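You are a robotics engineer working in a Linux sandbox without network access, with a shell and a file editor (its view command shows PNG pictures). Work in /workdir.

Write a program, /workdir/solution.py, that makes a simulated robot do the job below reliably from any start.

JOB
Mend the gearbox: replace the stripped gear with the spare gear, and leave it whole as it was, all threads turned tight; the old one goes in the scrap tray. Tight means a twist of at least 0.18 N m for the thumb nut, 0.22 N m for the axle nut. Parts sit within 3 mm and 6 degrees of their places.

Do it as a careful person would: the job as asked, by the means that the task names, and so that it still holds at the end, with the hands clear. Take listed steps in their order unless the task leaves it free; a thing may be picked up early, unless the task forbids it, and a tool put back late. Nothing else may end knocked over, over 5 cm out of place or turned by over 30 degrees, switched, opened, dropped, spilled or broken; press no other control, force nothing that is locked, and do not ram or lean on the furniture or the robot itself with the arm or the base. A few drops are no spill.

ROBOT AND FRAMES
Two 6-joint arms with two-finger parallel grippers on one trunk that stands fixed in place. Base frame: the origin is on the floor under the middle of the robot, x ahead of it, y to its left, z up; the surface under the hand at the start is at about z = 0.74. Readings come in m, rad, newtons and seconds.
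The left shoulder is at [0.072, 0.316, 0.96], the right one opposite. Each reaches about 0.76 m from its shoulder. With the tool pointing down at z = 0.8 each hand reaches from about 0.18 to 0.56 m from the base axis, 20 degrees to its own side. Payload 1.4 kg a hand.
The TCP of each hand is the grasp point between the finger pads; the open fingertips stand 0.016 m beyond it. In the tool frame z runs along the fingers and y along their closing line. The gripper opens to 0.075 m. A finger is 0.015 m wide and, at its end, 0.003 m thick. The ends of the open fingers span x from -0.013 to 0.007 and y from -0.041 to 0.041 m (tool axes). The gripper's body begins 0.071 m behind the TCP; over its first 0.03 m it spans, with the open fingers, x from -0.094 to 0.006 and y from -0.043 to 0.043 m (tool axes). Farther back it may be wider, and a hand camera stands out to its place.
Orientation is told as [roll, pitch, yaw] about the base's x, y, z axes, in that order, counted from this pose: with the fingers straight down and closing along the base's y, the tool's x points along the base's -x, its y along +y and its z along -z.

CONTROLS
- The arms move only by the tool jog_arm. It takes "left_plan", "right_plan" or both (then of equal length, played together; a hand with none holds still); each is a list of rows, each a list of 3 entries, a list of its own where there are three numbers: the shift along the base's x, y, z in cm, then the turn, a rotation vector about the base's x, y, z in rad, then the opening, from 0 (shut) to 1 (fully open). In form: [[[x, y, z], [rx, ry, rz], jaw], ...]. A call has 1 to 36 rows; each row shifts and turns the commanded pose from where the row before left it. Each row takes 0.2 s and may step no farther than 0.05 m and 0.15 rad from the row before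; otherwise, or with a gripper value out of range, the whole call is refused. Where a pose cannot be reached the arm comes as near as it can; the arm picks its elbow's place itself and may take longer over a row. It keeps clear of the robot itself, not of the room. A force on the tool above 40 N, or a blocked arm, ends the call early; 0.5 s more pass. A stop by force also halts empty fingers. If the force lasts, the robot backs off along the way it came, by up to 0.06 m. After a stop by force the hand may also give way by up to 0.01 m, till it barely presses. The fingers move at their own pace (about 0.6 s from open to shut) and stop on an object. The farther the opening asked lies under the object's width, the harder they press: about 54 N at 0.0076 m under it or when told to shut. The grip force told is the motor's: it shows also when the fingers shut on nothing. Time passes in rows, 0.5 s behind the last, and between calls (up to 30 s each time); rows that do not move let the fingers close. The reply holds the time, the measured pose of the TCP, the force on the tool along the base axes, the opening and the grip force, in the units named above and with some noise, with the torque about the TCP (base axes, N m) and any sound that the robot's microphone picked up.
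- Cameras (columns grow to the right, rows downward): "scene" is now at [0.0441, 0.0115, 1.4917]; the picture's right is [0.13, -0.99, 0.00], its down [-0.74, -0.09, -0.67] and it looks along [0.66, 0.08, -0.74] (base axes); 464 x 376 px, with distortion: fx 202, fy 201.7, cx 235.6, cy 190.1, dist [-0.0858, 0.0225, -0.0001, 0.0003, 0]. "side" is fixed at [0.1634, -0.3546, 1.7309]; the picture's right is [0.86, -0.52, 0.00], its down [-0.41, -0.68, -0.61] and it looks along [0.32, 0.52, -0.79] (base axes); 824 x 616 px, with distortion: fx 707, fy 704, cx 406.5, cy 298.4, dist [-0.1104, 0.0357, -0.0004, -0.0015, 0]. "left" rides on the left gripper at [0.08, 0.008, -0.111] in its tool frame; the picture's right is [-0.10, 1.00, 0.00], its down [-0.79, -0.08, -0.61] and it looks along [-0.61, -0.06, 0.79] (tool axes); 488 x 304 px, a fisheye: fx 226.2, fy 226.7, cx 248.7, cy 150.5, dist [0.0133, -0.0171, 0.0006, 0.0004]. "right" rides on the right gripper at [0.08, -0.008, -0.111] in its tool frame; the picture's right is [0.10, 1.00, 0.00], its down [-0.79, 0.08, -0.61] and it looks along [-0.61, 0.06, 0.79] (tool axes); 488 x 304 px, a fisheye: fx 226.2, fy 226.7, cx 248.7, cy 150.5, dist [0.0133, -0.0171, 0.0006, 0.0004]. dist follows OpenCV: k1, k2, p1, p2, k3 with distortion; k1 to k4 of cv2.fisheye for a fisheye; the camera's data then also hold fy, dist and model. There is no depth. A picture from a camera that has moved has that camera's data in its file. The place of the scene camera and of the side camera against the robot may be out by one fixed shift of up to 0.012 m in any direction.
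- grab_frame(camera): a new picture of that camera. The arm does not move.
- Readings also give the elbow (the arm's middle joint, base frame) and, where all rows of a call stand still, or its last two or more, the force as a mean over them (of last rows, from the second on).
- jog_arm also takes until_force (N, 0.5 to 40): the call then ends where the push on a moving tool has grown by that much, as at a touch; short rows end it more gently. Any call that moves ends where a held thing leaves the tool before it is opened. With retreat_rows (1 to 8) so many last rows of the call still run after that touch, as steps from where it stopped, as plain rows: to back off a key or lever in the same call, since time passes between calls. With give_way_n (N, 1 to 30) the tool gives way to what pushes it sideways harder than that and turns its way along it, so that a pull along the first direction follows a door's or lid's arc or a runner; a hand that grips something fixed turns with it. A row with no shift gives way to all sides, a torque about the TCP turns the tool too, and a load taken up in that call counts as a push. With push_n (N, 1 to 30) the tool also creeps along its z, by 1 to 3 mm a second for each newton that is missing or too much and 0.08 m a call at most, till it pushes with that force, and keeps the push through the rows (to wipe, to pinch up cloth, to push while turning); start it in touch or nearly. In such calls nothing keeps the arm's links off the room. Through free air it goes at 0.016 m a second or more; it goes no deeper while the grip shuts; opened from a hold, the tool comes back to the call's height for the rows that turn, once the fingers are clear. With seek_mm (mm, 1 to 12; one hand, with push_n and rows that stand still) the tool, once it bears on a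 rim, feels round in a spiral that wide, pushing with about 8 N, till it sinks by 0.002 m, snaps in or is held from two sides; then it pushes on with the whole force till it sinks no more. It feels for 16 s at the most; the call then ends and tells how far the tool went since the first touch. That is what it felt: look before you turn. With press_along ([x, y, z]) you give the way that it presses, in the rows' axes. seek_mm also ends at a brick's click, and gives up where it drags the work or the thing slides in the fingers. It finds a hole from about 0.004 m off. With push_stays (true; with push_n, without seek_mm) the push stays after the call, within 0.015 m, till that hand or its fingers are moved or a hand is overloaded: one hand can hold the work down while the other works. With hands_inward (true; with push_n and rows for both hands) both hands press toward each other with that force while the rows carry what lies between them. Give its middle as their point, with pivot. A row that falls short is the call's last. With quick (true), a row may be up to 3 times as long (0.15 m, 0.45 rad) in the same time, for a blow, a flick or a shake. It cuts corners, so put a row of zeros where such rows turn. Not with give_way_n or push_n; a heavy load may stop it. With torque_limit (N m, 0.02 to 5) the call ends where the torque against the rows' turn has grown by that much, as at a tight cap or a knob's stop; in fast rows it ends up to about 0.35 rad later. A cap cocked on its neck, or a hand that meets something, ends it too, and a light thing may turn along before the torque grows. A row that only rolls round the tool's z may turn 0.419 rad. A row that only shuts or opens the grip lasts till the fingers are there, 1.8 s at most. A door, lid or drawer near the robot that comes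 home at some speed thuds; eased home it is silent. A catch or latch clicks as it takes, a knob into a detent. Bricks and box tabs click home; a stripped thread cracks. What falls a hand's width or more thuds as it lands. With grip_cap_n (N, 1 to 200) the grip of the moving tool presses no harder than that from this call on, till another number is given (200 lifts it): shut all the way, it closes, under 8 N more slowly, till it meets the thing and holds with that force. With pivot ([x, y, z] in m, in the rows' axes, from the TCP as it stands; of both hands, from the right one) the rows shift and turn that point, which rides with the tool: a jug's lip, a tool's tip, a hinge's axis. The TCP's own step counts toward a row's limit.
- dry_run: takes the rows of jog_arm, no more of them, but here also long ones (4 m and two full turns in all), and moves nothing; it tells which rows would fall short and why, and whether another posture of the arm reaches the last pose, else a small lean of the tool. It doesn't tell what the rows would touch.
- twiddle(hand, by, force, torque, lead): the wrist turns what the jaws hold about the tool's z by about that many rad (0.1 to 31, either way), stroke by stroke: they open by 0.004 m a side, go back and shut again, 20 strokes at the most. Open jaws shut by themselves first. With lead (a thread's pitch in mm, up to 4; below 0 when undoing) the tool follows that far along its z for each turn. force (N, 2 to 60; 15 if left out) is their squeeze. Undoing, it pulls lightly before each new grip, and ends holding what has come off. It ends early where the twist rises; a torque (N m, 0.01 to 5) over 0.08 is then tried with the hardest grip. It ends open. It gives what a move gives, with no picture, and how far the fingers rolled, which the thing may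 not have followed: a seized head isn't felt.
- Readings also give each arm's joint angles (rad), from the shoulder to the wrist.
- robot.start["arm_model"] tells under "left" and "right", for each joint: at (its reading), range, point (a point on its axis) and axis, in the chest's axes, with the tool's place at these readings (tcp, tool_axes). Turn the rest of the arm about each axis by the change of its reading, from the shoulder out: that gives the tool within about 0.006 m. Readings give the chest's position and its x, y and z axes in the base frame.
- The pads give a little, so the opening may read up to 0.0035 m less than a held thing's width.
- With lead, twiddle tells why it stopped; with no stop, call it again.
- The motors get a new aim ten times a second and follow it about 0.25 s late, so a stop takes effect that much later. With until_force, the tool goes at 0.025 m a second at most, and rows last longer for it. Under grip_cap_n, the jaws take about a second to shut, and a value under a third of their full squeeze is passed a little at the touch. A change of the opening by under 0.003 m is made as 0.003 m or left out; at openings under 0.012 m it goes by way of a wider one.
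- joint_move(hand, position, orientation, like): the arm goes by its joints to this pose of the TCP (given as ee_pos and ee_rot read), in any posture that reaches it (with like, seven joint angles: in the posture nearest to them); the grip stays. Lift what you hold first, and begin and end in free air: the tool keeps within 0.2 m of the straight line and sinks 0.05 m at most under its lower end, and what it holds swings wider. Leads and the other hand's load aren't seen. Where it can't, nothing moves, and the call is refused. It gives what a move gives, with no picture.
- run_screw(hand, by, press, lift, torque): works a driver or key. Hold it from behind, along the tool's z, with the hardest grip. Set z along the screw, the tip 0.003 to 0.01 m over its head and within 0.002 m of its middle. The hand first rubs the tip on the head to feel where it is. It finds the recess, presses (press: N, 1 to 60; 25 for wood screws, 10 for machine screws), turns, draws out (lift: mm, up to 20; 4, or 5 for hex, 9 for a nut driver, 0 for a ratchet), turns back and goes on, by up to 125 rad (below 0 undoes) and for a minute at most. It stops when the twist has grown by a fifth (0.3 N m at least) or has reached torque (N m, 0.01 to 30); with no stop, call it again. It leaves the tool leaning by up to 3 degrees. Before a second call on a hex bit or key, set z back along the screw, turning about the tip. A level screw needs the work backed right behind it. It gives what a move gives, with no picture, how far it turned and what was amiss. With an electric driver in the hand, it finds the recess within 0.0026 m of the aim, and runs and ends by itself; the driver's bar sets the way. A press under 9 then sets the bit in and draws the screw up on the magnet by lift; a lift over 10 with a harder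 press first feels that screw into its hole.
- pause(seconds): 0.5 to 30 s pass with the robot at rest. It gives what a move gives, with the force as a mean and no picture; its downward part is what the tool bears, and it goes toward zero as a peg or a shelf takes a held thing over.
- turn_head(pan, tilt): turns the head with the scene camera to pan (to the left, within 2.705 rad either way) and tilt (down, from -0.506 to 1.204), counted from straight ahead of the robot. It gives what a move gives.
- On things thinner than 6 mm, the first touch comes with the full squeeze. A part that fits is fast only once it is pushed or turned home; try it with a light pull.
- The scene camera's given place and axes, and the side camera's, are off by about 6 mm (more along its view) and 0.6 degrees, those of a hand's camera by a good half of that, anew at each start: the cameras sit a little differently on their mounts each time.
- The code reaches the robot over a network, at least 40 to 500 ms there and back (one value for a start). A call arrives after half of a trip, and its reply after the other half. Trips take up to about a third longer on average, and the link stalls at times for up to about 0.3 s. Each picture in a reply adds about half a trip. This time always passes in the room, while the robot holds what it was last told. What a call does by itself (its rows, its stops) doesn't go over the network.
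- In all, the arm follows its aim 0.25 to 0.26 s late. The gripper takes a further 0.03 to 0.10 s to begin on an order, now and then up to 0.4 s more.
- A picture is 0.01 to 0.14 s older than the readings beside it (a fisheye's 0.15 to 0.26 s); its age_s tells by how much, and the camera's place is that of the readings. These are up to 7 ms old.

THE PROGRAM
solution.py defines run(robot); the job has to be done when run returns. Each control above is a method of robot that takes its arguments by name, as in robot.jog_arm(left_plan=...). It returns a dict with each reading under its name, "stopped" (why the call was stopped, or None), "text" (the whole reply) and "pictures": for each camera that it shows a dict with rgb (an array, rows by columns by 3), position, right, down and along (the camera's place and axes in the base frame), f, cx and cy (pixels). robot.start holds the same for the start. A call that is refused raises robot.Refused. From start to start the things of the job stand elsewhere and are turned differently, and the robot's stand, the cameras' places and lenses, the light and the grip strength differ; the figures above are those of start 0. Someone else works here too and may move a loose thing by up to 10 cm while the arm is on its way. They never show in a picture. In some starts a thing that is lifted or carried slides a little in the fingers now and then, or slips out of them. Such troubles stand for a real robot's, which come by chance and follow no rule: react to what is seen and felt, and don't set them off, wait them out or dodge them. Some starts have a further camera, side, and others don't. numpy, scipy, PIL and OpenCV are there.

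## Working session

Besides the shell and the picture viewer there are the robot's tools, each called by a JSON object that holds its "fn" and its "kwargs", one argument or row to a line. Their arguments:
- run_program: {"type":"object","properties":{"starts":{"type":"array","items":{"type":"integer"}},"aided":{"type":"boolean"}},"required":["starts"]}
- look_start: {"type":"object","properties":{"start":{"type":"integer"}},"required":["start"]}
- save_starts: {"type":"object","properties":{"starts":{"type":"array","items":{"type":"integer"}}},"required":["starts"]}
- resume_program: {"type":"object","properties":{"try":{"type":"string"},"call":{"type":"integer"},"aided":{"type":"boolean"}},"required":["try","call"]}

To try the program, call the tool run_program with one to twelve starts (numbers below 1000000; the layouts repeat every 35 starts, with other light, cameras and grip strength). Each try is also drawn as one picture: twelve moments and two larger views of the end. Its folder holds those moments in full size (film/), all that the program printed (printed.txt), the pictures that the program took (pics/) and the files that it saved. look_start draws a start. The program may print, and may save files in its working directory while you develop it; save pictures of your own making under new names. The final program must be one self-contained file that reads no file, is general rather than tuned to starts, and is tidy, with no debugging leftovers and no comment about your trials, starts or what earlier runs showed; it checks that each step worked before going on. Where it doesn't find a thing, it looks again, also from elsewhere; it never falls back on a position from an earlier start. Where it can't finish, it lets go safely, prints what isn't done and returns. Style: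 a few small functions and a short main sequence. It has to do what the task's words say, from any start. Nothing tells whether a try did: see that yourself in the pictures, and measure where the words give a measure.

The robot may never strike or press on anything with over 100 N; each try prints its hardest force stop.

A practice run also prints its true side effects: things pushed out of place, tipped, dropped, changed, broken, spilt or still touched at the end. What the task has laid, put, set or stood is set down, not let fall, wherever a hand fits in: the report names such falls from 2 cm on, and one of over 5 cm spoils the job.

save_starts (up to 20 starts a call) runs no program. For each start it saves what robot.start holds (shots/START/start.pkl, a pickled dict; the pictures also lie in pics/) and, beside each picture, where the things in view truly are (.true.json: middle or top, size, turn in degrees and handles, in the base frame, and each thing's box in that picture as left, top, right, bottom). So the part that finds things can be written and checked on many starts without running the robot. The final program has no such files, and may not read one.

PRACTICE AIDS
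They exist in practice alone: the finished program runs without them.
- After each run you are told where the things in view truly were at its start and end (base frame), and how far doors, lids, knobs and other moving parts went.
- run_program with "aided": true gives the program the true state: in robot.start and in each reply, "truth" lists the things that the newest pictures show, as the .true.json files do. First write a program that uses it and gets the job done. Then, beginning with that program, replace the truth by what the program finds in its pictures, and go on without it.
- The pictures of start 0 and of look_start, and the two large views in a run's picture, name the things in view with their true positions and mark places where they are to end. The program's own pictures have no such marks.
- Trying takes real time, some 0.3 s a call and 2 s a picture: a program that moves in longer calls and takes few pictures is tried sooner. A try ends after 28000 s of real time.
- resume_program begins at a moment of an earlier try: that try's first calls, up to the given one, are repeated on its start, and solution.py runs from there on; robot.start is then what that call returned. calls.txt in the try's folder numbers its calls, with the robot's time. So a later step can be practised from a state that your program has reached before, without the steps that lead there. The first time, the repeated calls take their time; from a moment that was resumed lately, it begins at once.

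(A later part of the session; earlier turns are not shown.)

```bash
cd /workdir && cat src/job.py | head -420
```

```text
from bench import *


# ---------------------------------------------------------------- finding the things

class Lost(Failed):
    """A loose part is not to be found, or can't be gripped where it lies."""


def on_table(T):
    return upright([*T[:2, 3], TABLE_Z], yaw_of(T))


def wake(bench, arm):
    """Raise the open hand and learn how its camera sits."""
    arm.resync()
    bench.move(arm, raised(arm.tool, 0.97 - arm.tool[2, 3]))
    for y, yaw in ((0.2, -0.9), (0.12, -1.4), (0.3, -0.3)):
        bench.move(arm, hand_pose([0.28, y * arm.sign, 0.97], yaw * arm.sign))
        if arm.calibrate() > SEEN:
            return
    raise Failed(f'the {arm.side} camera does not show the fingers')


def gearbox_poses(bench, view):
    """Where the gearbox may stand: under something like its axle nut, turned so that its bridge lies on red."""
    nut, bridge = bench.parts['axle nut'], bench.parts['bridge']
    level = np.array([0, 0, nut.seat[2, 3]])
    end = apply(bridge.seat, np.array([[x, y, 0.01] for x in (-0.015, 0.015) for y in np.linspace(-0.09, -0.03, 7)]))
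    for _, T in likely_poses(view, nut, np.array([0.5, view.T[1, 3], TABLE_Z]) + level, 0.25, [], ANY):
        poses = [upright(T[:3, 3] - level, yaw) for yaw in np.radians(np.arange(0, 360, 3))]
        red = [view.likeness[view.pixels(view.project(apply(G, end)))][:, RED].mean() for G in poses]
        yield poses[np.argmax(ndimage.gaussian_filter1d(red, 2, mode='wrap'))]


def find_gearbox(bench):
    arm, whole = bench.left, [part for part in bench.parts.values() if part.name not in ('spare gear', 'tray')]
    for y in (0.26, 0.1, 0.34):
        bench.travel(arm, hand_pose([0.41, y, 0.99], 0, 0.35))
        view = arm.view()
        for T in list(gearbox_poses(bench, view)):
            bench.mounted, arm.error = whole, np.zeros(6)
            for part in whole:
                part.T = T @ part.seat
            bench.fit(view, arm, None, ADRIFT, WIDE)
            if (bench.gearbox_found() or 0) > SEEN:
                return
        bench.mounted, arm.error = [], np.zeros(6)
        for part in whole:
            part.T = None
    raise Failed('the gearbox was not found')


def square_up(bench):
    """Look at the gearbox from several places, and set its pose so that the hand's way between them agrees."""
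    arm, seen, read = bench.left, [], []
    for offset in ([-0.04, -0.05, 0.2], [-0.04, 0.05, 0.2], [-0.04, -0.05, 0.2], [-0.04, -0.16, 0.2]):
        bench.travel(arm, hand_pose(bench.frame.T[:3, 3] + offset, 0, 0.15))
        view = arm.view()
        bench.fit(view, arm, None, ADRIFT, WIDE)
        for part in (bench.parts['wheel'], bench.parts['axle nut']):
            examine(view, part, [part.T], bench.standing(part), ON_SEAT)
        bench.fit(view, arm)
        if (bench.gearbox_found() or 0) > SEEN:
            seen.append(apply(inv(bench.frame.T), arm.tool[:3, 3])[:2] @ [1, 1j])
            read.append(arm.reading[:2, 3] @ [1, 1j])
        if len(seen) > 1:
            yaw = np.angle(np.vdot(np.array(seen) - np.mean(seen), np.array(read) - np.mean(read)))
            origin = np.mean(read) - np.mean(seen) * np.exp(1j * yaw)
            change = upright([origin.real, origin.imag, TABLE_Z], yaw) @ inv(bench.frame.T)
            arm.correct(change @ arm.tool)
            for part in bench.mounted:
                part.T = change @ part.T
    if len(seen) < 3:
        raise Failed('the gearbox could not be measured')


def views_of_table(bench):
    """Pictures of the table from the head and, from more and more places, from the left hand."""
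    yield bench.overview()
    if not bench.held:
        bench.left.opening = OPEN
        for x, y, yaw in ((-0.02, 0, 0), (0.03, -0.08, 1.5), (-0.12, -0.15, -0.5), (-0.18, -0.1, 0), (-0.15, 0.05, 0.8),
                          (0.03, 0.08, -1.5), (-0.17, 0.08, -1.6)):
            bench.travel(bench.left, hand_pose(bench.frame.T[:3, 3] + [x, y, 0.22], yaw, 0.15))
            yield bench.look(bench.left)
            yield bench.overview()
    for pan in (0.4, -0.4, 0.0):
        bench.robot.turn_head(pan=pan, tilt=1.0)
        yield bench.overview()


def upright_poses(bench, part):
    """Poses in which a loose thing may stand on the table: the last one known, then what ever more pictures suggest."""
    if part.T is not None and not part.upset:
        yield part.T
    part.T = None
    for view in views_of_table(bench):
        for score, T in likely_poses(view, part, np.array([0.5, 0.18, TABLE_Z]), 0.52, bench.standing()):
            if score > 0.35:
                part.upset = False
                yield T
                part.T = None


def vantages(bench, part, p):
    """Arms and poses from which a part at p can be seen closely."""
    heights = height_map(bench.standing(), 0.012)
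    for arm, lean, off in product(bench.arms, (0.15, -0.3, 0.6, 0.85), (0.7, -0.7, 1.5, -1.5, 0)):
        tool = hand_pose(p, arm.chain.bearing(p) + off, lean) @ pose([0, 0, -0.045 - part.height / 2])
        tool = raised(tool, lift_needed(heights, tool, OPEN) + 0.012)
        if bench.has_room(arm, tool, OPEN, heights, False):
            yield arm, tool


def inspect(bench, part, p):
    """Look closely at a place from two sides; whether the part lies there, and if so note how."""
    part.T, views = None, []
    for arm, tool in list(islice(vantages(bench, part, p), 2)):
        arm.opening = OPEN
        bench.travel(arm, tool)
        views.append(bench.look(arm))
    T = find_lie(views, part, p, bench.standing())
    if T is not None and part.reversible and T[2, 2] < 0:
        T = T @ pose([0, 0, part.height], rotation([0, np.pi, 0]))
    part.upset = T is None or T[2, 2] < 0.97 or T[2, 3] > TABLE_Z + 0.006
    part.T = T if part.upset else on_table(T)
    return T is not None


def stray_poses(bench, part):
    """Poses of a part that may lie in any way: where it was last known, then where most pictures have its colour."""
    if part.T is not None and inspect(bench, part, apply(part.T, part.middle)):
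        yield part.T
    part.T = None
    votes = [(p, 1 if view.fisheye else 0.2) for view in views_of_table(bench)
             for p in stray_places(view, part, bench.standing()) if 0.17 < p[0] < 0.72]
    for _ in range(8):
        if votes:
            best = max(votes, key=lambda vote: sum(weight for p, weight in votes if norm(p - vote[0]) < 0.03))[0]
            votes = [vote for vote in votes if norm(vote[0] - best) > 0.04]
            if inspect(bench, part, best):
                yield part.T


def sight(bench, arm, part, reach=NEAR):
    """Whether a picture from where the hand is shows the loose thing, where it was thought to be or near there."""
    view, guess = bench.look(arm), part.T
    error, slack = arm.error, TRACKED if arm is bench.left else ADRIFT
    near_by = [] if part.upset else likely_poses(view, part, guess[:3, 3], 0.12, bench.standing(part))
    for part.T in [guess] + [T if part.is_long else upright(T[:3, 3], yaw_of(guess)) for _, T in near_by]:
        arm.error = error
        bench.fit(view, arm, part, slack, reach)
        find_turn(view, part, bench.standing(part))
        arm.error = error
        bench.fit(view, arm, part, slack)
        if part.found > SEEN - 0.1 * part.upset and part.shown > 15:
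            return True
    arm.error, part.T = error, guess
    return False


# ---------------------------------------------------------------- taking from the table

Grasp = namedtuple('Grasp', 'arm tool width opening as_wished')
LEANS = np.radians([-34, 47])  # as far as the hand can lean near the table


def grasp_yaw(bench, arm, lean, part, T, heights, easily=True):
    """The handiest yaw, if any, for gripping a part that stands at T in the way it has to be held on its seat."""
    bearing, period = arm.chain.bearing(T[:3, 3]), part.period or 0.25
    first = wrapped(yaw_of(T) + bench.hand_yaw(part) - yaw_of(bench.seat(part)) - bearing, period)
    for off in sorted(first + period * np.arange(-8, 9), key=abs):
        tool = grasp_pose(part, T[:3, 3], bearing + off, lean)
        if abs(off) < 2 and bench.has_room(arm, tool, part.opening, heights, easily):
            return bearing + off


def ways_round(bench, part):
    """Cost, arm, tool pose and width of the grips on a part that lies in any way; the cheap ones can set it upright."""
    axis = part.T[:3, 1 if part.is_long else 2]
    yaws, leans = np.arctan2(axis[1], axis[0]) + np.arange(24) * np.pi / 12, np.r_[np.linspace(*LEANS, 10), 0.9]
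    for (rank, (z, width, angle)), arm, yaw, lean in product(enumerate(part.waists), bench.arms, yaws, leans):
        tool = hand_pose(apply(part.T, np.array([0, 0, z])), yaw, lean) @ pose(-PAD)
        off = abs(wrapped(yaw - arm.chain.bearing(tool[:3, 3])))
        askew = np.arcsin(min(1, abs(tool[:3, 1] @ axis)))
        if off < 2 and abs(askew - angle) < 0.3:
            upright_at = lean_of(inv(part.T) @ tool)
            tilt_left = abs(upright_at - np.clip(upright_at, *LEANS)) + 2 * askew
            awkward = 0.2 * abs(lean) + 0.1 * abs(upright_at) + 0.05 * off + 0.2 * rank + 0.3 * (arm is bench.right)
            yield tilt_left + awkward, arm, tool, width


def makeshift(bench, part):
    """The best grasp that a part allows as it lies, or None."""
    choices = sorted(ways_round(bench, part), key=lambda way: way[0])
    for margin, easily in ((0.006, True), (0.004, False)):
        heights = np.maximum(height_map(bench.standing(part), margin), height_map([part], 0.004))
        for _, arm, tool, width in choices:
            opening, waist = min(width + 0.018, OPEN), apply(tool, PAD)
            tool = raised(tool, lift_needed(heights, tool, opening))
            if (apply(tool, hand_points(opening))[:, 2].min() < waist[2] - 0.002
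                    and bench.has_room(arm, tool, opening, heights, easily)):
                return Grasp(arm, tool, width, opening, False)


def choose_grasp(bench, part, arm, lean):
    """The grasp with this arm and lean if the part can be had so, else a makeshift."""
    yaw = None if part.upset else grasp_yaw(bench, arm, lean, part, part.T, height_map(bench.standing(part), 0.006))
    if yaw is None:
        return makeshift(bench, part)
    return Grasp(arm, grasp_pose(part, part.T[:3, 3], yaw, lean), part.width, part.opening, True)


def hover_over(bench, part, arm, lean):
    """Stand a hand over a loose part and see it there; the grasp for it, or None."""
    for _ in range(3):
        grasp, guess = choose_grasp(bench, part, arm, lean), part.T
        if grasp is None:
            return None
        grasp.arm.opening, top = grasp.opening, apply(guess, part.hull)[:, 2].max()
        bench.travel(grasp.arm, raised(grasp.tool, max(0.035, top + 0.028 - grasp.tool[2, 3])))
        if not sight(bench, grasp.arm, part):
            return None
        shift, turn = np.split(difference(part.T, guess), 2)
        if norm(shift) < 0.006 and (part.upset or norm(turn) < 0.15):
            follow = pose(shift) if part.upset else part.T @ inv(guess)
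            return grasp._replace(tool=follow @ grasp.tool)


def locate(bench, part, arm, lean):
    """Find a loose part and stand a hand over it; return how that hand is to take it."""
    bench.loosen(part)
    for search in (stray_poses, upright_poses) if part.upset else (upright_poses, stray_poses):
        for part.T in search(bench, part):
            grasp = hover_over(bench, part, arm, lean)
            if grasp:
                return grasp
    part.T, part.upset = None, True
    raise Lost(f'the {part.name} is nowhere to be had')


def come_to(bench, arm, goal):
    bench.move(arm, goal, speed=0.006)
    bench.trim(arm, goal, 0.0015)
    if arm.tool[2, 3] > goal[2, 3] + 0.006:
        bench.barred.append(goal)
        bench.move(arm, raised(arm.tool, 0.02), speed=0.01)
        raise Failed('something is in the way of the fingers')


def take(bench, arm, part, width):
    opening = arm.opening
    arm.grip(0, grip_cap_n=200)
    if abs(arm.width - width) > 0.006:
        bench.barred.append(arm.tool)
        arm.grip(opening)
        raise Failed(f'the fingers missed the {part.name}')
    bench.hold(arm, part)


def fetch(bench, part, arm, lean):
    """Take a loose part with this arm and lean, first setting it upright or elsewhere if it can't be had so."""
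    for _ in range(6):
        grasp = locate(bench, part, arm, lean)
        part.upset = True
        come_to(bench, grasp.arm, grasp.tool)
        take(bench, grasp.arm, part, grasp.width)
        bench.move(grasp.arm, raised(grasp.arm.tool, 0.025), speed=0.01)
        if grasp.as_wished:
            return
        bench.check_hold(grasp.arm)
        park(bench, arm, lean)
    raise Failed(f'the {part.name} could not be gripped as needed')


# ---------------------------------------------------------------- setting down

def stance(part, in_hand):
    """The pose in which a hand at yaw 0 leaves its part at the table's origin, as upright as the hand can lean."""
    T = hand_pose(np.zeros(3), 0, np.clip(lean_of(inv(in_hand)), *LEANS)) @ in_hand
    T[:3, 3] -= [*apply(T, part.middle)[:2], apply(T, part.points)[:, 2].min() - TABLE_Z]
    return raised(T, max(0, lift_needed(height_map([], 0), T @ inv(in_hand), part.opening) - 0.003))


def is_upright(T):
    return T[2, 2] > 0.985


def spots_near(near, handing_over):
    """Places on the table, the nearest first; the strip that both arms reach is kept for a hand-over."""
    end, start = (0.09, 0.04) if handing_over else (0.62, 0.16)
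    spots = [np.array([x, y, 0]) for x in np.arange(0.28, 0.55, 0.02) for y in np.arange(-0.16, end, 0.02)]
    outlying = lambda p: max(0, start - p[1]) + max(0, abs(p[0] - 0.4) - 0.08)
    return sorted(spots, key=lambda p: norm((p - near)[:2]) + 2 * outlying(p))


def free_spot(bench, part, in_hand, arm, near, next_arm, next_lean):
    """A pose on the table in which a part can be left by this arm, and taken again with the next arm and lean."""
    stood, spots = stance(part, in_hand), spots_near(near, bench.right in (arm, next_arm))
    others, reserved = bench.standing(part) + bench.taken, list(bench.reserved.values())
    for things, margin in ((others + reserved, 0.028), (others + reserved, 0.014), (others, 0.014)):
        wide, close = height_map(things, margin), height_map(things, margin / 2)
        for p, off in product(spots, (0, 0.5, -0.5, 1, -1, 1.5, -1.5)):
            T = upright(p, arm.chain.bearing(p) + off) @ stood
            X, tool = apply(T, part.hull), T @ inv(in_hand)
            if (X[:, 0].min() > 0.245 and X[:, 1].max() < bench.frame.T[1, 3] + 0.25
                    and wide[cells(X)].max() < TABLE_Z + 0.001 and bench.has_room(arm, tool, part.opening, close)):
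                leaning_back = hand_pose(tool[:3, 3] + [0, 0, 0.01], yaw_of(tool), LEANS[int(lean_of(tool) < 0)])
                if (grasp_yaw(bench, next_arm, next_lean, part, on_table(T), close) is not None if is_upright(T)
                        else bench.has_room(arm, leaning_back, part.opening, close)):
                    return T
    raise Failed(f'there is no free spot for the {part.name}')


def reserve_spot(bench, part):
    seat = bench.seat(part)
    in_hand = inv(grasp_pose(part, seat[:3, 3], bench.hand_yaw(part), part.lean)) @ seat
    spot = free_spot(bench, part, in_hand, bench.left, seat[:3, 3] + [0, 0.15, 0], bench.left, part.lean)
    bench.reserved[part] = part.stand_in(spot)


def set_down(bench, T):
    """From just above, lower the held part to the pose T and leave it there; False if something is in the way."""
    arm, part = bench.holder, bench.held
    for depth in (0.004, 0.009, 0.014):
        goal = raised(T, -depth) @ inv(bench.in_hand)
        bench.move(arm, goal, speed=0.006)
        if arm.tool[2, 3] > goal[2, 3] + 0.002:
            break
    stands = arm.tool @ bench.in_hand
    if stands[2, 3] > T[2, 3] + 0.008:
        bench.move(arm, raised(arm.tool, 0.03), speed=0.01)
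        return False
    part.upset = not is_upright(T)
    part.T = stands if part.upset else on_table(stands)
    bench.let_go(arm)
    return True


def park(bench, next_arm, next_lean):
    """Leave the held part on a spot that is seen to be bare, for that arm to take again with that lean."""
    arm, part = bench.holder, bench.held
    near = bench.reserved.pop(part, part).T[:3, 3]
    for attempt in range(4):
        T = free_spot(bench, part, bench.in_hand, arm, near, next_arm, next_lean)
        bench.travel(arm, raised(T, 0.04) @ inv(bench.in_hand))
        view = bench.check_hold(arm)
        if (attempt == 3 or is_bare(view, apply(T, part.hull), bench.standing() + [part])) and set_down(bench, T):
            bench.parked += [part] * (not part.upset)
            return bench.rest(arm) if arm is not next_arm else None
        bench.taken.append(part.stand_in(T))
    raise Failed(f'something is in the way of the {part.name}')


# ---------------------------------------------------------------- off and on the gearbox

# where to aim, try after try: steps along and across the hand, and in turn
TRIES = [(0, 0, 0), (0, 0, 0), (0, 0, 1), (0, 0, -1), (1, 0, 0), (-1, 0, 0), (0, 1, 0), (0, -1, 0),
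         (0, 0, 2.5), (0, 0, -2.5), (0, 0, 5), (2, 0, 0), (-2, 0, 0), (1, 1, 2), (-1, -1, -2), (1, -1, 4), (-1, 1, -4),
         (0, 0, 2.5), (0, 0, -2.5), (0, 0, 5), (0, 2, 0), (0, -2, 0), (3, 0, 0), (-3, 0, 0)]


def plan_hold(bench, part):
    """Choose the hand's lean at a part's seat and, for a nut, the widest span of yaws through which it can turn so.

    At the least of a nut's leans the wrist stands right over it, and the arm's long links keep still."""
    top = bench.seat(part)[:3, 3] + [0, 0, part.run]
    sweep = yaw_of(bench.frame.T) + np.radians(np.arange(part.sweep[0], part.sweep[1] + 1, 5))
    yaws, leans = (sweep, [10, 15, 20, 25]) if part.pitch else (np.array([bench.hand_yaw(part)]), [0, 10, 20])
    for easily, lean in product((True, False), np.radians(leans)):
        spans, count = ndimage.label([bench.left.shortfall(grasp_pose(part, top, yaw, lean), easily) < 0.005
                                      for yaw in yaws])
        span = max((yaws[spans == k + 1] for k in range(count)), key=len, default=[])
        if len(span) > len(yaws) / 2:
            part.lean, part.span = lean, (span[0], span[-1])
            return
    raise Failed(f'the {part.name} is out of reach')


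def overlook(bench):
    """Put the open left hand where its camera shows the whole gearbox."""
    bench.left.opening = OPEN
    bench.travel(bench.left, hand_pose(bench.frame.T[:3, 3] + [-0.04, -0.04, 0.2], 0, 0.15))


def height_on_pin(bench, part):
    """How far above its seat a part is on its pin, as the left hand sees it from where it is; None if it isn't on."""
    bench.loosen(part)
    known, seat = part.T, bench.seat(part)
    part.T = seat = seat if known is None or part.is_long else upright(seat[:3, 3], yaw_of(known))
    guesses = [raised(seat, height) for height in np.arange(0, part.clear - part.seat[2, 3], 0.005)]
    if examine(bench.look(bench.left), part, guesses, bench.standing(part), ON_PIN):
        return (part.T - seat)[2, 3]
    part.T = known


def is_on_pin(bench, part):
    if part in bench.parked or any(np.array_equal(p.seat, part.seat) for p in bench.mounted):
        return part in bench.mounted
    if part.T is not None and norm((part.T - bench.seat(part))[:2, 3]) > 0.1:
        return False
    overlook(bench)
    return height_on_pin(bench, part) is not None


def is_seated(bench, part):
    height = height_on_pin(bench, part)
    return height is not None and height < 0.0025


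def approach(bench, part, yaw):
    """Bring the open left hand round a part that is on its pin."""
    arm = bench.left
    arm.opening, goal = part.opening, grasp_pose(part, part.T[:3, 3], yaw, part.lean)
    bench.travel(arm, raised(goal, 0.025))
    bench.look(arm)
    come_to(bench, arm, goal)
```

```bash
cd /workdir && sed -n 420,800p src/job.py
```

```text
def lift_off(bench):
    """Draw the held part up till it is clear of what it sat on."""
    arm, part = bench.left, bench.held
    top = TABLE_Z + part.clear + 0.006
    goal = raised(arm.tool, max(0.002, top - apply(arm.tool, arm.point)[2]))
    for extra in (0, 0.008, 0.016):
        bench.move(arm, raised(goal, extra), speed=0.008)
        if apply(arm.tool, arm.point)[2] > top - 0.004:
            return
    raise Failed(f'the {part.name} does not come off')


def seat_for_held(bench, hand_yaw, turn):
    """The held part's pose on its seat: in mesh but for turn, and such that the hand comes nearest to this yaw."""
    part, seat = bench.held, bench.seat(bench.held)
    if part.mesh:
        driver, bearing = bench.parts[part.mesh[0]], bench.left.chain.bearing(seat[:3, 3])
        turn += part.mesh[1] * wrapped(yaw_of(driver.T) - yaw_of(bench.seat(driver)), driver.period)
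        hand_yaw = bearing + np.clip(wrapped(hand_yaw - bearing), -1.47, 1.47)
    rest = wrapped(hand_yaw - turn - yaw_of(seat @ inv(bench.in_hand)))
    return seat @ upright(yaw=turn + rest - (wrapped(rest, part.period) if part.period and not part.pitch else 0))


def pecks(bench, hand_yaw):
    """Lower the held part down its pin as far as it goes, and yield its height; then lift, look and aim anew."""
    arm, part, seat = bench.left, bench.held, seat_for_held(bench, hand_yaw, 0)
    height = lambda: (arm.tool @ bench.in_hand - seat)[2, 3]
    aim = lambda h: raised(seat, h) @ inv(bench.in_hand)
    level, taught = part.clear - part.seat[2, 3] + 0.004, bench.taught.get(part)
    bench.travel(arm, aim(level + 0.012))
    bench.check_hold(arm, taught)
    for x, y, turn in TRIES:
        offset = pose(rotation([0, 0, hand_yaw]) @ [0.0009 * x, 0.0009 * y, 0])
        seat = offset @ seat_for_held(bench, hand_yaw, turn * (part.period / 10 if part.mesh else 0.005))
        bench.move(arm, aim(level), speed=0.005)
        bench.check_hold(arm, taught)
        bench.trim(arm, aim(height()), 0.0006)
        target = height()
        while part.run + 0.001 < height() < target + 0.004:
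            target = max(height() - 0.014, part.run - 0.004)
            bench.move(arm, aim(target), speed=0.004)
        yield height()
        level = level if part.pitch else height() + 0.004
        bench.move(arm, aim(level + 0.004), speed=0.005)
    raise Failed(f'the {part.name} does not go on')


def slide_on(bench, part):
    """Put the held part down on its seat."""
    next(height for height in pecks(bench, bench.hand_yaw(part)) if height < 0.004)
    part.T = bench.left.tool @ bench.in_hand
    bench.let_go(bench.left)


# ---------------------------------------------------------------- nuts

TIGHT = 0.44  # N m as read, with the wrist's friction


def arc(T, centre, angle):
    """The poses, row by row, in which a hand at T turns about an upright axis."""
    return [twist(np.r_[0, 0, 0, 0, 0, a], centre) @ T for a in np.linspace(0, angle, int(abs(angle) / 0.115) + 2)[1:]]


def stroke(bench, part, angle, press=0.0, **options):
    """Shut on a nut and turn it, with the command lower by press; whether the turn ran to its end."""
    arm = bench.left
    arm.opening = 0
    arm.queue([arm.aim] * 2)
    ran_free = arm.follow(arm.joints(arc(raised(arm.tool, -press), part.T[:3, 3], angle)), grip_cap_n=200, **options)
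    bench.check_grip(arm)
    if arm.width < part.width - 0.008:
        raise Failed(f'the {part.name} is not on its stud')
    return ran_free


def comes_away(arm):
    """Pull lightly on the gripped nut; whether it is off its thread."""
    start = arm.tool
    for pull in (0.016, 0.024, 0.032):
        arm.go(raised(start, pull), speed=0.012)
        if arm.tool[2, 3] > start[2, 3] + 0.009:
            return True
        if arm.force[2] < -6:
            return False
    arm.go(start, speed=0.012)
    return False


def swing_back(bench, part, yaw, bias):
    """Open and go round the nut to this yaw, aiming off by bias; return how to aim off next time."""
    arm, centre = bench.left, part.T[:3, 3]
    goal, bearing = grasp_pose(part, centre, yaw, part.lean), arm.chain.bearing(centre)
    angle = wrapped(yaw - bearing) - wrapped(yaw_of(arm.tool) - bearing)
    arm.resync()
    arm.opening = part.opening
    arm.queue([arm.aim] * 2)
    poses = arc(grasp_pose(part, centre, yaw - angle, part.lean), centre, angle)
    if not arm.follow(arm.joints([pose(bias * (i + 1) / len(poses)) @ T for i, T in enumerate(poses)])):
        raise Failed(f'the hand was stopped at the {part.name}: {arm.stopped}')
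    bench.look(arm)
    miss = (goal - arm.tool)[:3, 3]
    bench.trim(arm, goal, 0.002, 0.003)
    return np.clip(bias + 0.7 * miss, -0.008, 0.008)


def unscrew(bench, part):
    """Undo a nut stroke by stroke, with a light pull after the last ones, and end holding it."""
    arm, bias, (first, last) = bench.left, np.zeros(3), part.span
    approach(bench, part, first)
    bench.loosen(part)
    top, step = bench.seat(part)[2, 3] + part.run, part.pitch * (last - first) / (2 * np.pi)
    for _ in range(int(1.6 * part.run / step)):
        in_hand = inv(arm.tool) @ part.T
        part.T = raised(part.T, min(step, top - part.T[2, 3]))
        if stroke(bench, part, last - first) and part.T[2, 3] > top - 0.001 and comes_away(arm):
            part.T = arm.tool @ in_hand
            return bench.hold(arm, part)
        bias = swing_back(bench, part, first, bias)
    raise Failed(f'the {part.name} does not come off its thread')


def start_thread(bench, part):
    """Set the held nut on its stud and turn it till it stands a light pull; return how far it still has to go."""
    last, first = part.span
    angle = min(first - last, 2.4)
    for _ in pecks(bench, first):
        part.T = raised(bench.seat(part), part.run)
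        stroke(bench, part, -angle, 0.002, torque_limit=0.5)
        if not comes_away(bench.left):
            bench.release()
            return part.run - part.pitch * angle / (2 * np.pi)


def tighten(arm, part, room):
    """Grip a nut and turn it on in small steps, through room at most; whether its twist grew to TIGHT."""
    arm.grip(0, grip_cap_n=200)
    start, torques = arm.reading, [0.0]
    for angle in np.arange(0.07, min(room, 0.9), 0.05):
        arm.play([twist(np.r_[0, 0, 0, 0, 0, -angle], part.T[:3, 3]) @ start] * 2)
        torques.append(arm.torque[2])
        if min(torques[-2:]) > TIGHT:
            return True
        if arm.stopped or angle > 0.2 and max(torques) < 0.2:
            break
    return False


def screw_on(bench, part):
    """Start the held nut on its thread, run it down and turn it tight."""
    arm, (last, first) = bench.left, part.span
    to_go, limit, span = start_thread(bench, part), 0.25, first - last
    bias = swing_back(bench, part, first, np.zeros(3))
    while to_go > -part.run / 2:
        start = arm.tool
        ran_free = stroke(bench, part, -span, 0.002, torque_limit=limit if to_go < 0.002 else 0.5)
        turned = span / 2 - wrapped(yaw_of(arm.tool) - yaw_of(start) + span / 2)
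        to_go -= part.pitch * max(turned, 0.3) / (2 * np.pi)
        part.T = raised(bench.seat(part), max(to_go, 0))
        bias = swing_back(bench, part, first, bias)
        if not ran_free:
            if tighten(arm, part, span):
                return bench.let_go(arm)
            limit = min(limit + 0.05, 0.45)
            swing_back(bench, part, first, np.zeros(3))
    raise Failed(f'the {part.name} does not get tight')


# ---------------------------------------------------------------- the steps of the job

ORDER = ['spare gear', 'output gear', 'bridge', 'far thumb nut', 'near thumb nut', 'wheel', 'spacer', 'axle nut']
TRAY_FLOOR = 0.004


def survey(bench):
    """Wake both arms, find the gearbox, the spare gear and the tray, and plan the holds and the parking."""
    parts = bench.parts
    for arm in (bench.right, bench.left):
        wake(bench, arm)
    find_gearbox(bench)
    square_up(bench)
    parts['output gear'].T = upright(parts['output gear'].T[:3, 3], yaw_of(parts['wheel'].T))
    bench.travel(bench.left, hand_pose([0.26, bench.frame.T[1, 3] + 0.1, 0.97], 0))
    for name in ('tray', 'spare gear'):
        parts[name].T = next(upright_poses(bench, parts[name]), None)
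    for name in ORDER + ['stripped gear']:
        plan_hold(bench, parts[name])
    for name in ('wheel', 'bridge', 'output gear'):
        reserve_spot(bench, parts[name])


def take_off(bench, part):
    """Take a part off the gearbox and end holding it."""
    if part.pitch:
        unscrew(bench, part)
    else:
        approach(bench, part, bench.hand_yaw(part))
        bench.taught[part] = bench.left.error
        take(bench, bench.left, part, part.width)
    lift_off(bench)


def get(bench, part):
    """Have a part in the left hand, from wherever it is."""
    if is_on_pin(bench, part):
        take_off(bench, part)
    else:
        fetch(bench, part, bench.left, part.lean)


def put_aside(bench, part):
    """Park a part; one that is off the gearbox but can't be had is left for later."""
    try:
        get(bench, part)
        park(bench, bench.left, part.lean)
    except Lost as trouble:
        print(f'For now, {trouble}.')


def way_into_tray(bench, part, T):
    """Arm, yaw and lean with which a part can be stood at T."""
    heights = height_map(bench.standing(part, bench.parts['tray']), 0.006)
    for easily, leans, arm in product((True, False), ((0, 30, 42), (52,)), bench.arms):
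        for lean in np.radians(leans):
            yaw = grasp_yaw(bench, arm, lean, part, T, heights, easily)
            if yaw is not None:
                return arm, yaw, lean
    raise Failed('the scrap tray is out of reach')


def put_in_tray(bench, part):
    """Stand a part in the tray, with a new grip if need be; False if the tray is not where it was thought."""
    tray = bench.parts['tray']
    for _ in range(3):
        guess = raised(tray.T, TRAY_FLOOR)
        arm, yaw, lean = way_into_tray(bench, part, guess)
        if bench.holder is not arm or abs(lean_of(inv(bench.in_hand)) - lean) > 0.2:
            if bench.held:
                park(bench, arm, lean)
            fetch(bench, part, arm, lean)
        turn = yaw - yaw_of(inv(bench.in_hand))
        bench.travel(arm, raised(upright(guess[:3, 3], turn), 0.045) @ inv(bench.in_hand))
        bench.check_hold(arm)
        if not sight(bench, arm, tray, WIDE):
            return False
        if norm((tray.T - guess)[:2, 3]) < 0.012 and set_down(bench, raised(upright(tray.T[:3, 3], turn), TRAY_FLOOR)):
            return True
    return False


def is_in_tray(bench, part):
    """Whether the head's camera, with the hands out of its way, shows the part in the tray."""
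    tray = bench.parts['tray']
    withdraw(bench)
    places = stray_places(bench.overview(), part, bench.standing(part))
    return tray.T is not None and any(norm(p[:2] - tray.T[:2, 3]) < 0.055 for p in places)


def scrap(bench, part):
    """Get the stripped gear into the tray, from wherever it is."""
    tray = bench.parts['tray']
    if is_on_pin(bench, part):
        take_off(bench, part)
    elif is_in_tray(bench, part):
        return
    for tray.T in upright_poses(bench, tray):
        if put_in_tray(bench, part):
            break
    if not is_in_tray(bench, part):
        raise Failed(f'the {part.name} is not in the tray')


def note_turn(bench, part):
    overlook(bench)
    if not examine(bench.look(bench.left), part, [part.T], bench.standing(part), ON_SEAT):
        raise Failed(f'the teeth of the {part.name} do not show')


def put_on(bench, part):
    """Fetch a part, put it on its seat, a nut turned tight, and see that it sits there."""
    get(bench, part)
    (screw_on if part.pitch else slide_on)(bench, part)
    if not is_seated(bench, part):
        overlook(bench)
        if not is_seated(bench, part):
            raise Failed(f'the {part.name} is not on its seat')
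    part.T = upright(bench.seat(part)[:3, 3], yaw_of(bench.seat(part) if part.is_long else part.T))
    bench.mounted.append(part)


def free_hands(bench):
    """Park what is held, to be looked at closely when it is next needed, and open a hand that is shut."""
    for arm in bench.arms:
        arm.resync()
        if arm is bench.holder:
            part = bench.held
            if norm((apply(arm.tool, arm.point) - bench.seat(part)[:3, 3])[:2]) < 0.01:
                lift_off(bench)
            park(bench, arm, part.lean)
            part.upset = True
        if arm.opening == 0:
            arm.grip(np.clip(arm.width + 0.015, 0.04, OPEN))


def withdraw(bench):
    """Take both hands away from the work, empty."""
    free_hands(bench)
    for arm in sorted(bench.arms, key=lambda arm: -arm.tool[2, 3]):
        bench.rest(arm)


def give_up_hold(bench):
    """Lower the held part till it bears on something, and let it go there."""
    arm = bench.holder
    arm.go(raised(arm.tool, TABLE_Z - apply(arm.tool, arm.point)[2]), speed=0.005, until_force=10)
    bench.let_go(arm)


def insist(bench, step, *parts):
    """Do a step, beginning it anew a few times if something goes wrong; whether it got done."""
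    for attempt in range(6):
        try:
            if attempt:
                free_hands(bench)
            step(bench, *parts)
            return True
        except (Failed, bench.robot.Refused) as trouble:
            print(f'Trouble: {trouble}.')
    return False


# ---------------------------------------------------------------- the job

def take_apart(bench, parts):
    """Take these parts off, the last first, and gather any that got away; whether they are all off."""
    for part in reversed(parts):
        if part not in bench.parked and not insist(bench, put_aside, part):
            return False
        for stray in (bench.parts[name] for name in ORDER[1:]):
            if stray not in bench.mounted + bench.parked + [part]:
                insist(bench, put_aside, stray)
    return True


def build_up(bench, parts):
    return all(part in bench.mounted or insist(bench, put_on, part) for part in parts)


def mend(bench):
    """Replace the gear; whether the old one is in the tray."""
    parts, old = [bench.parts[name] for name in ORDER], bench.parts['stripped gear']
    if not (insist(bench, survey) and take_apart(bench, parts[1:])):
        return False
    scrapped = insist(bench, scrap, old)
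    if old not in bench.mounted and insist(bench, note_turn, bench.parts['pinion']):
        if not build_up(bench, parts) and bench.parts['wheel'] in bench.mounted and take_apart(bench, parts[-3:]):
            build_up(bench, parts)
    return scrapped or insist(bench, scrap, old)


def finish(bench, scrapped):
    """Leave the hands empty and clear, and tell what is not done."""
    if not insist(bench, withdraw) and bench.held and insist(bench, give_up_hold):
        insist(bench, withdraw)
    for name in ORDER:
        if bench.parts[name] not in bench.mounted:
            print(f'Not done: the {name} is not in its place.')
    if not scrapped:
        print('Not done: the stripped gear is not in the scrap tray.')


def run(robot):
    bench = Bench(robot)
    finish(bench, mend(bench))
```

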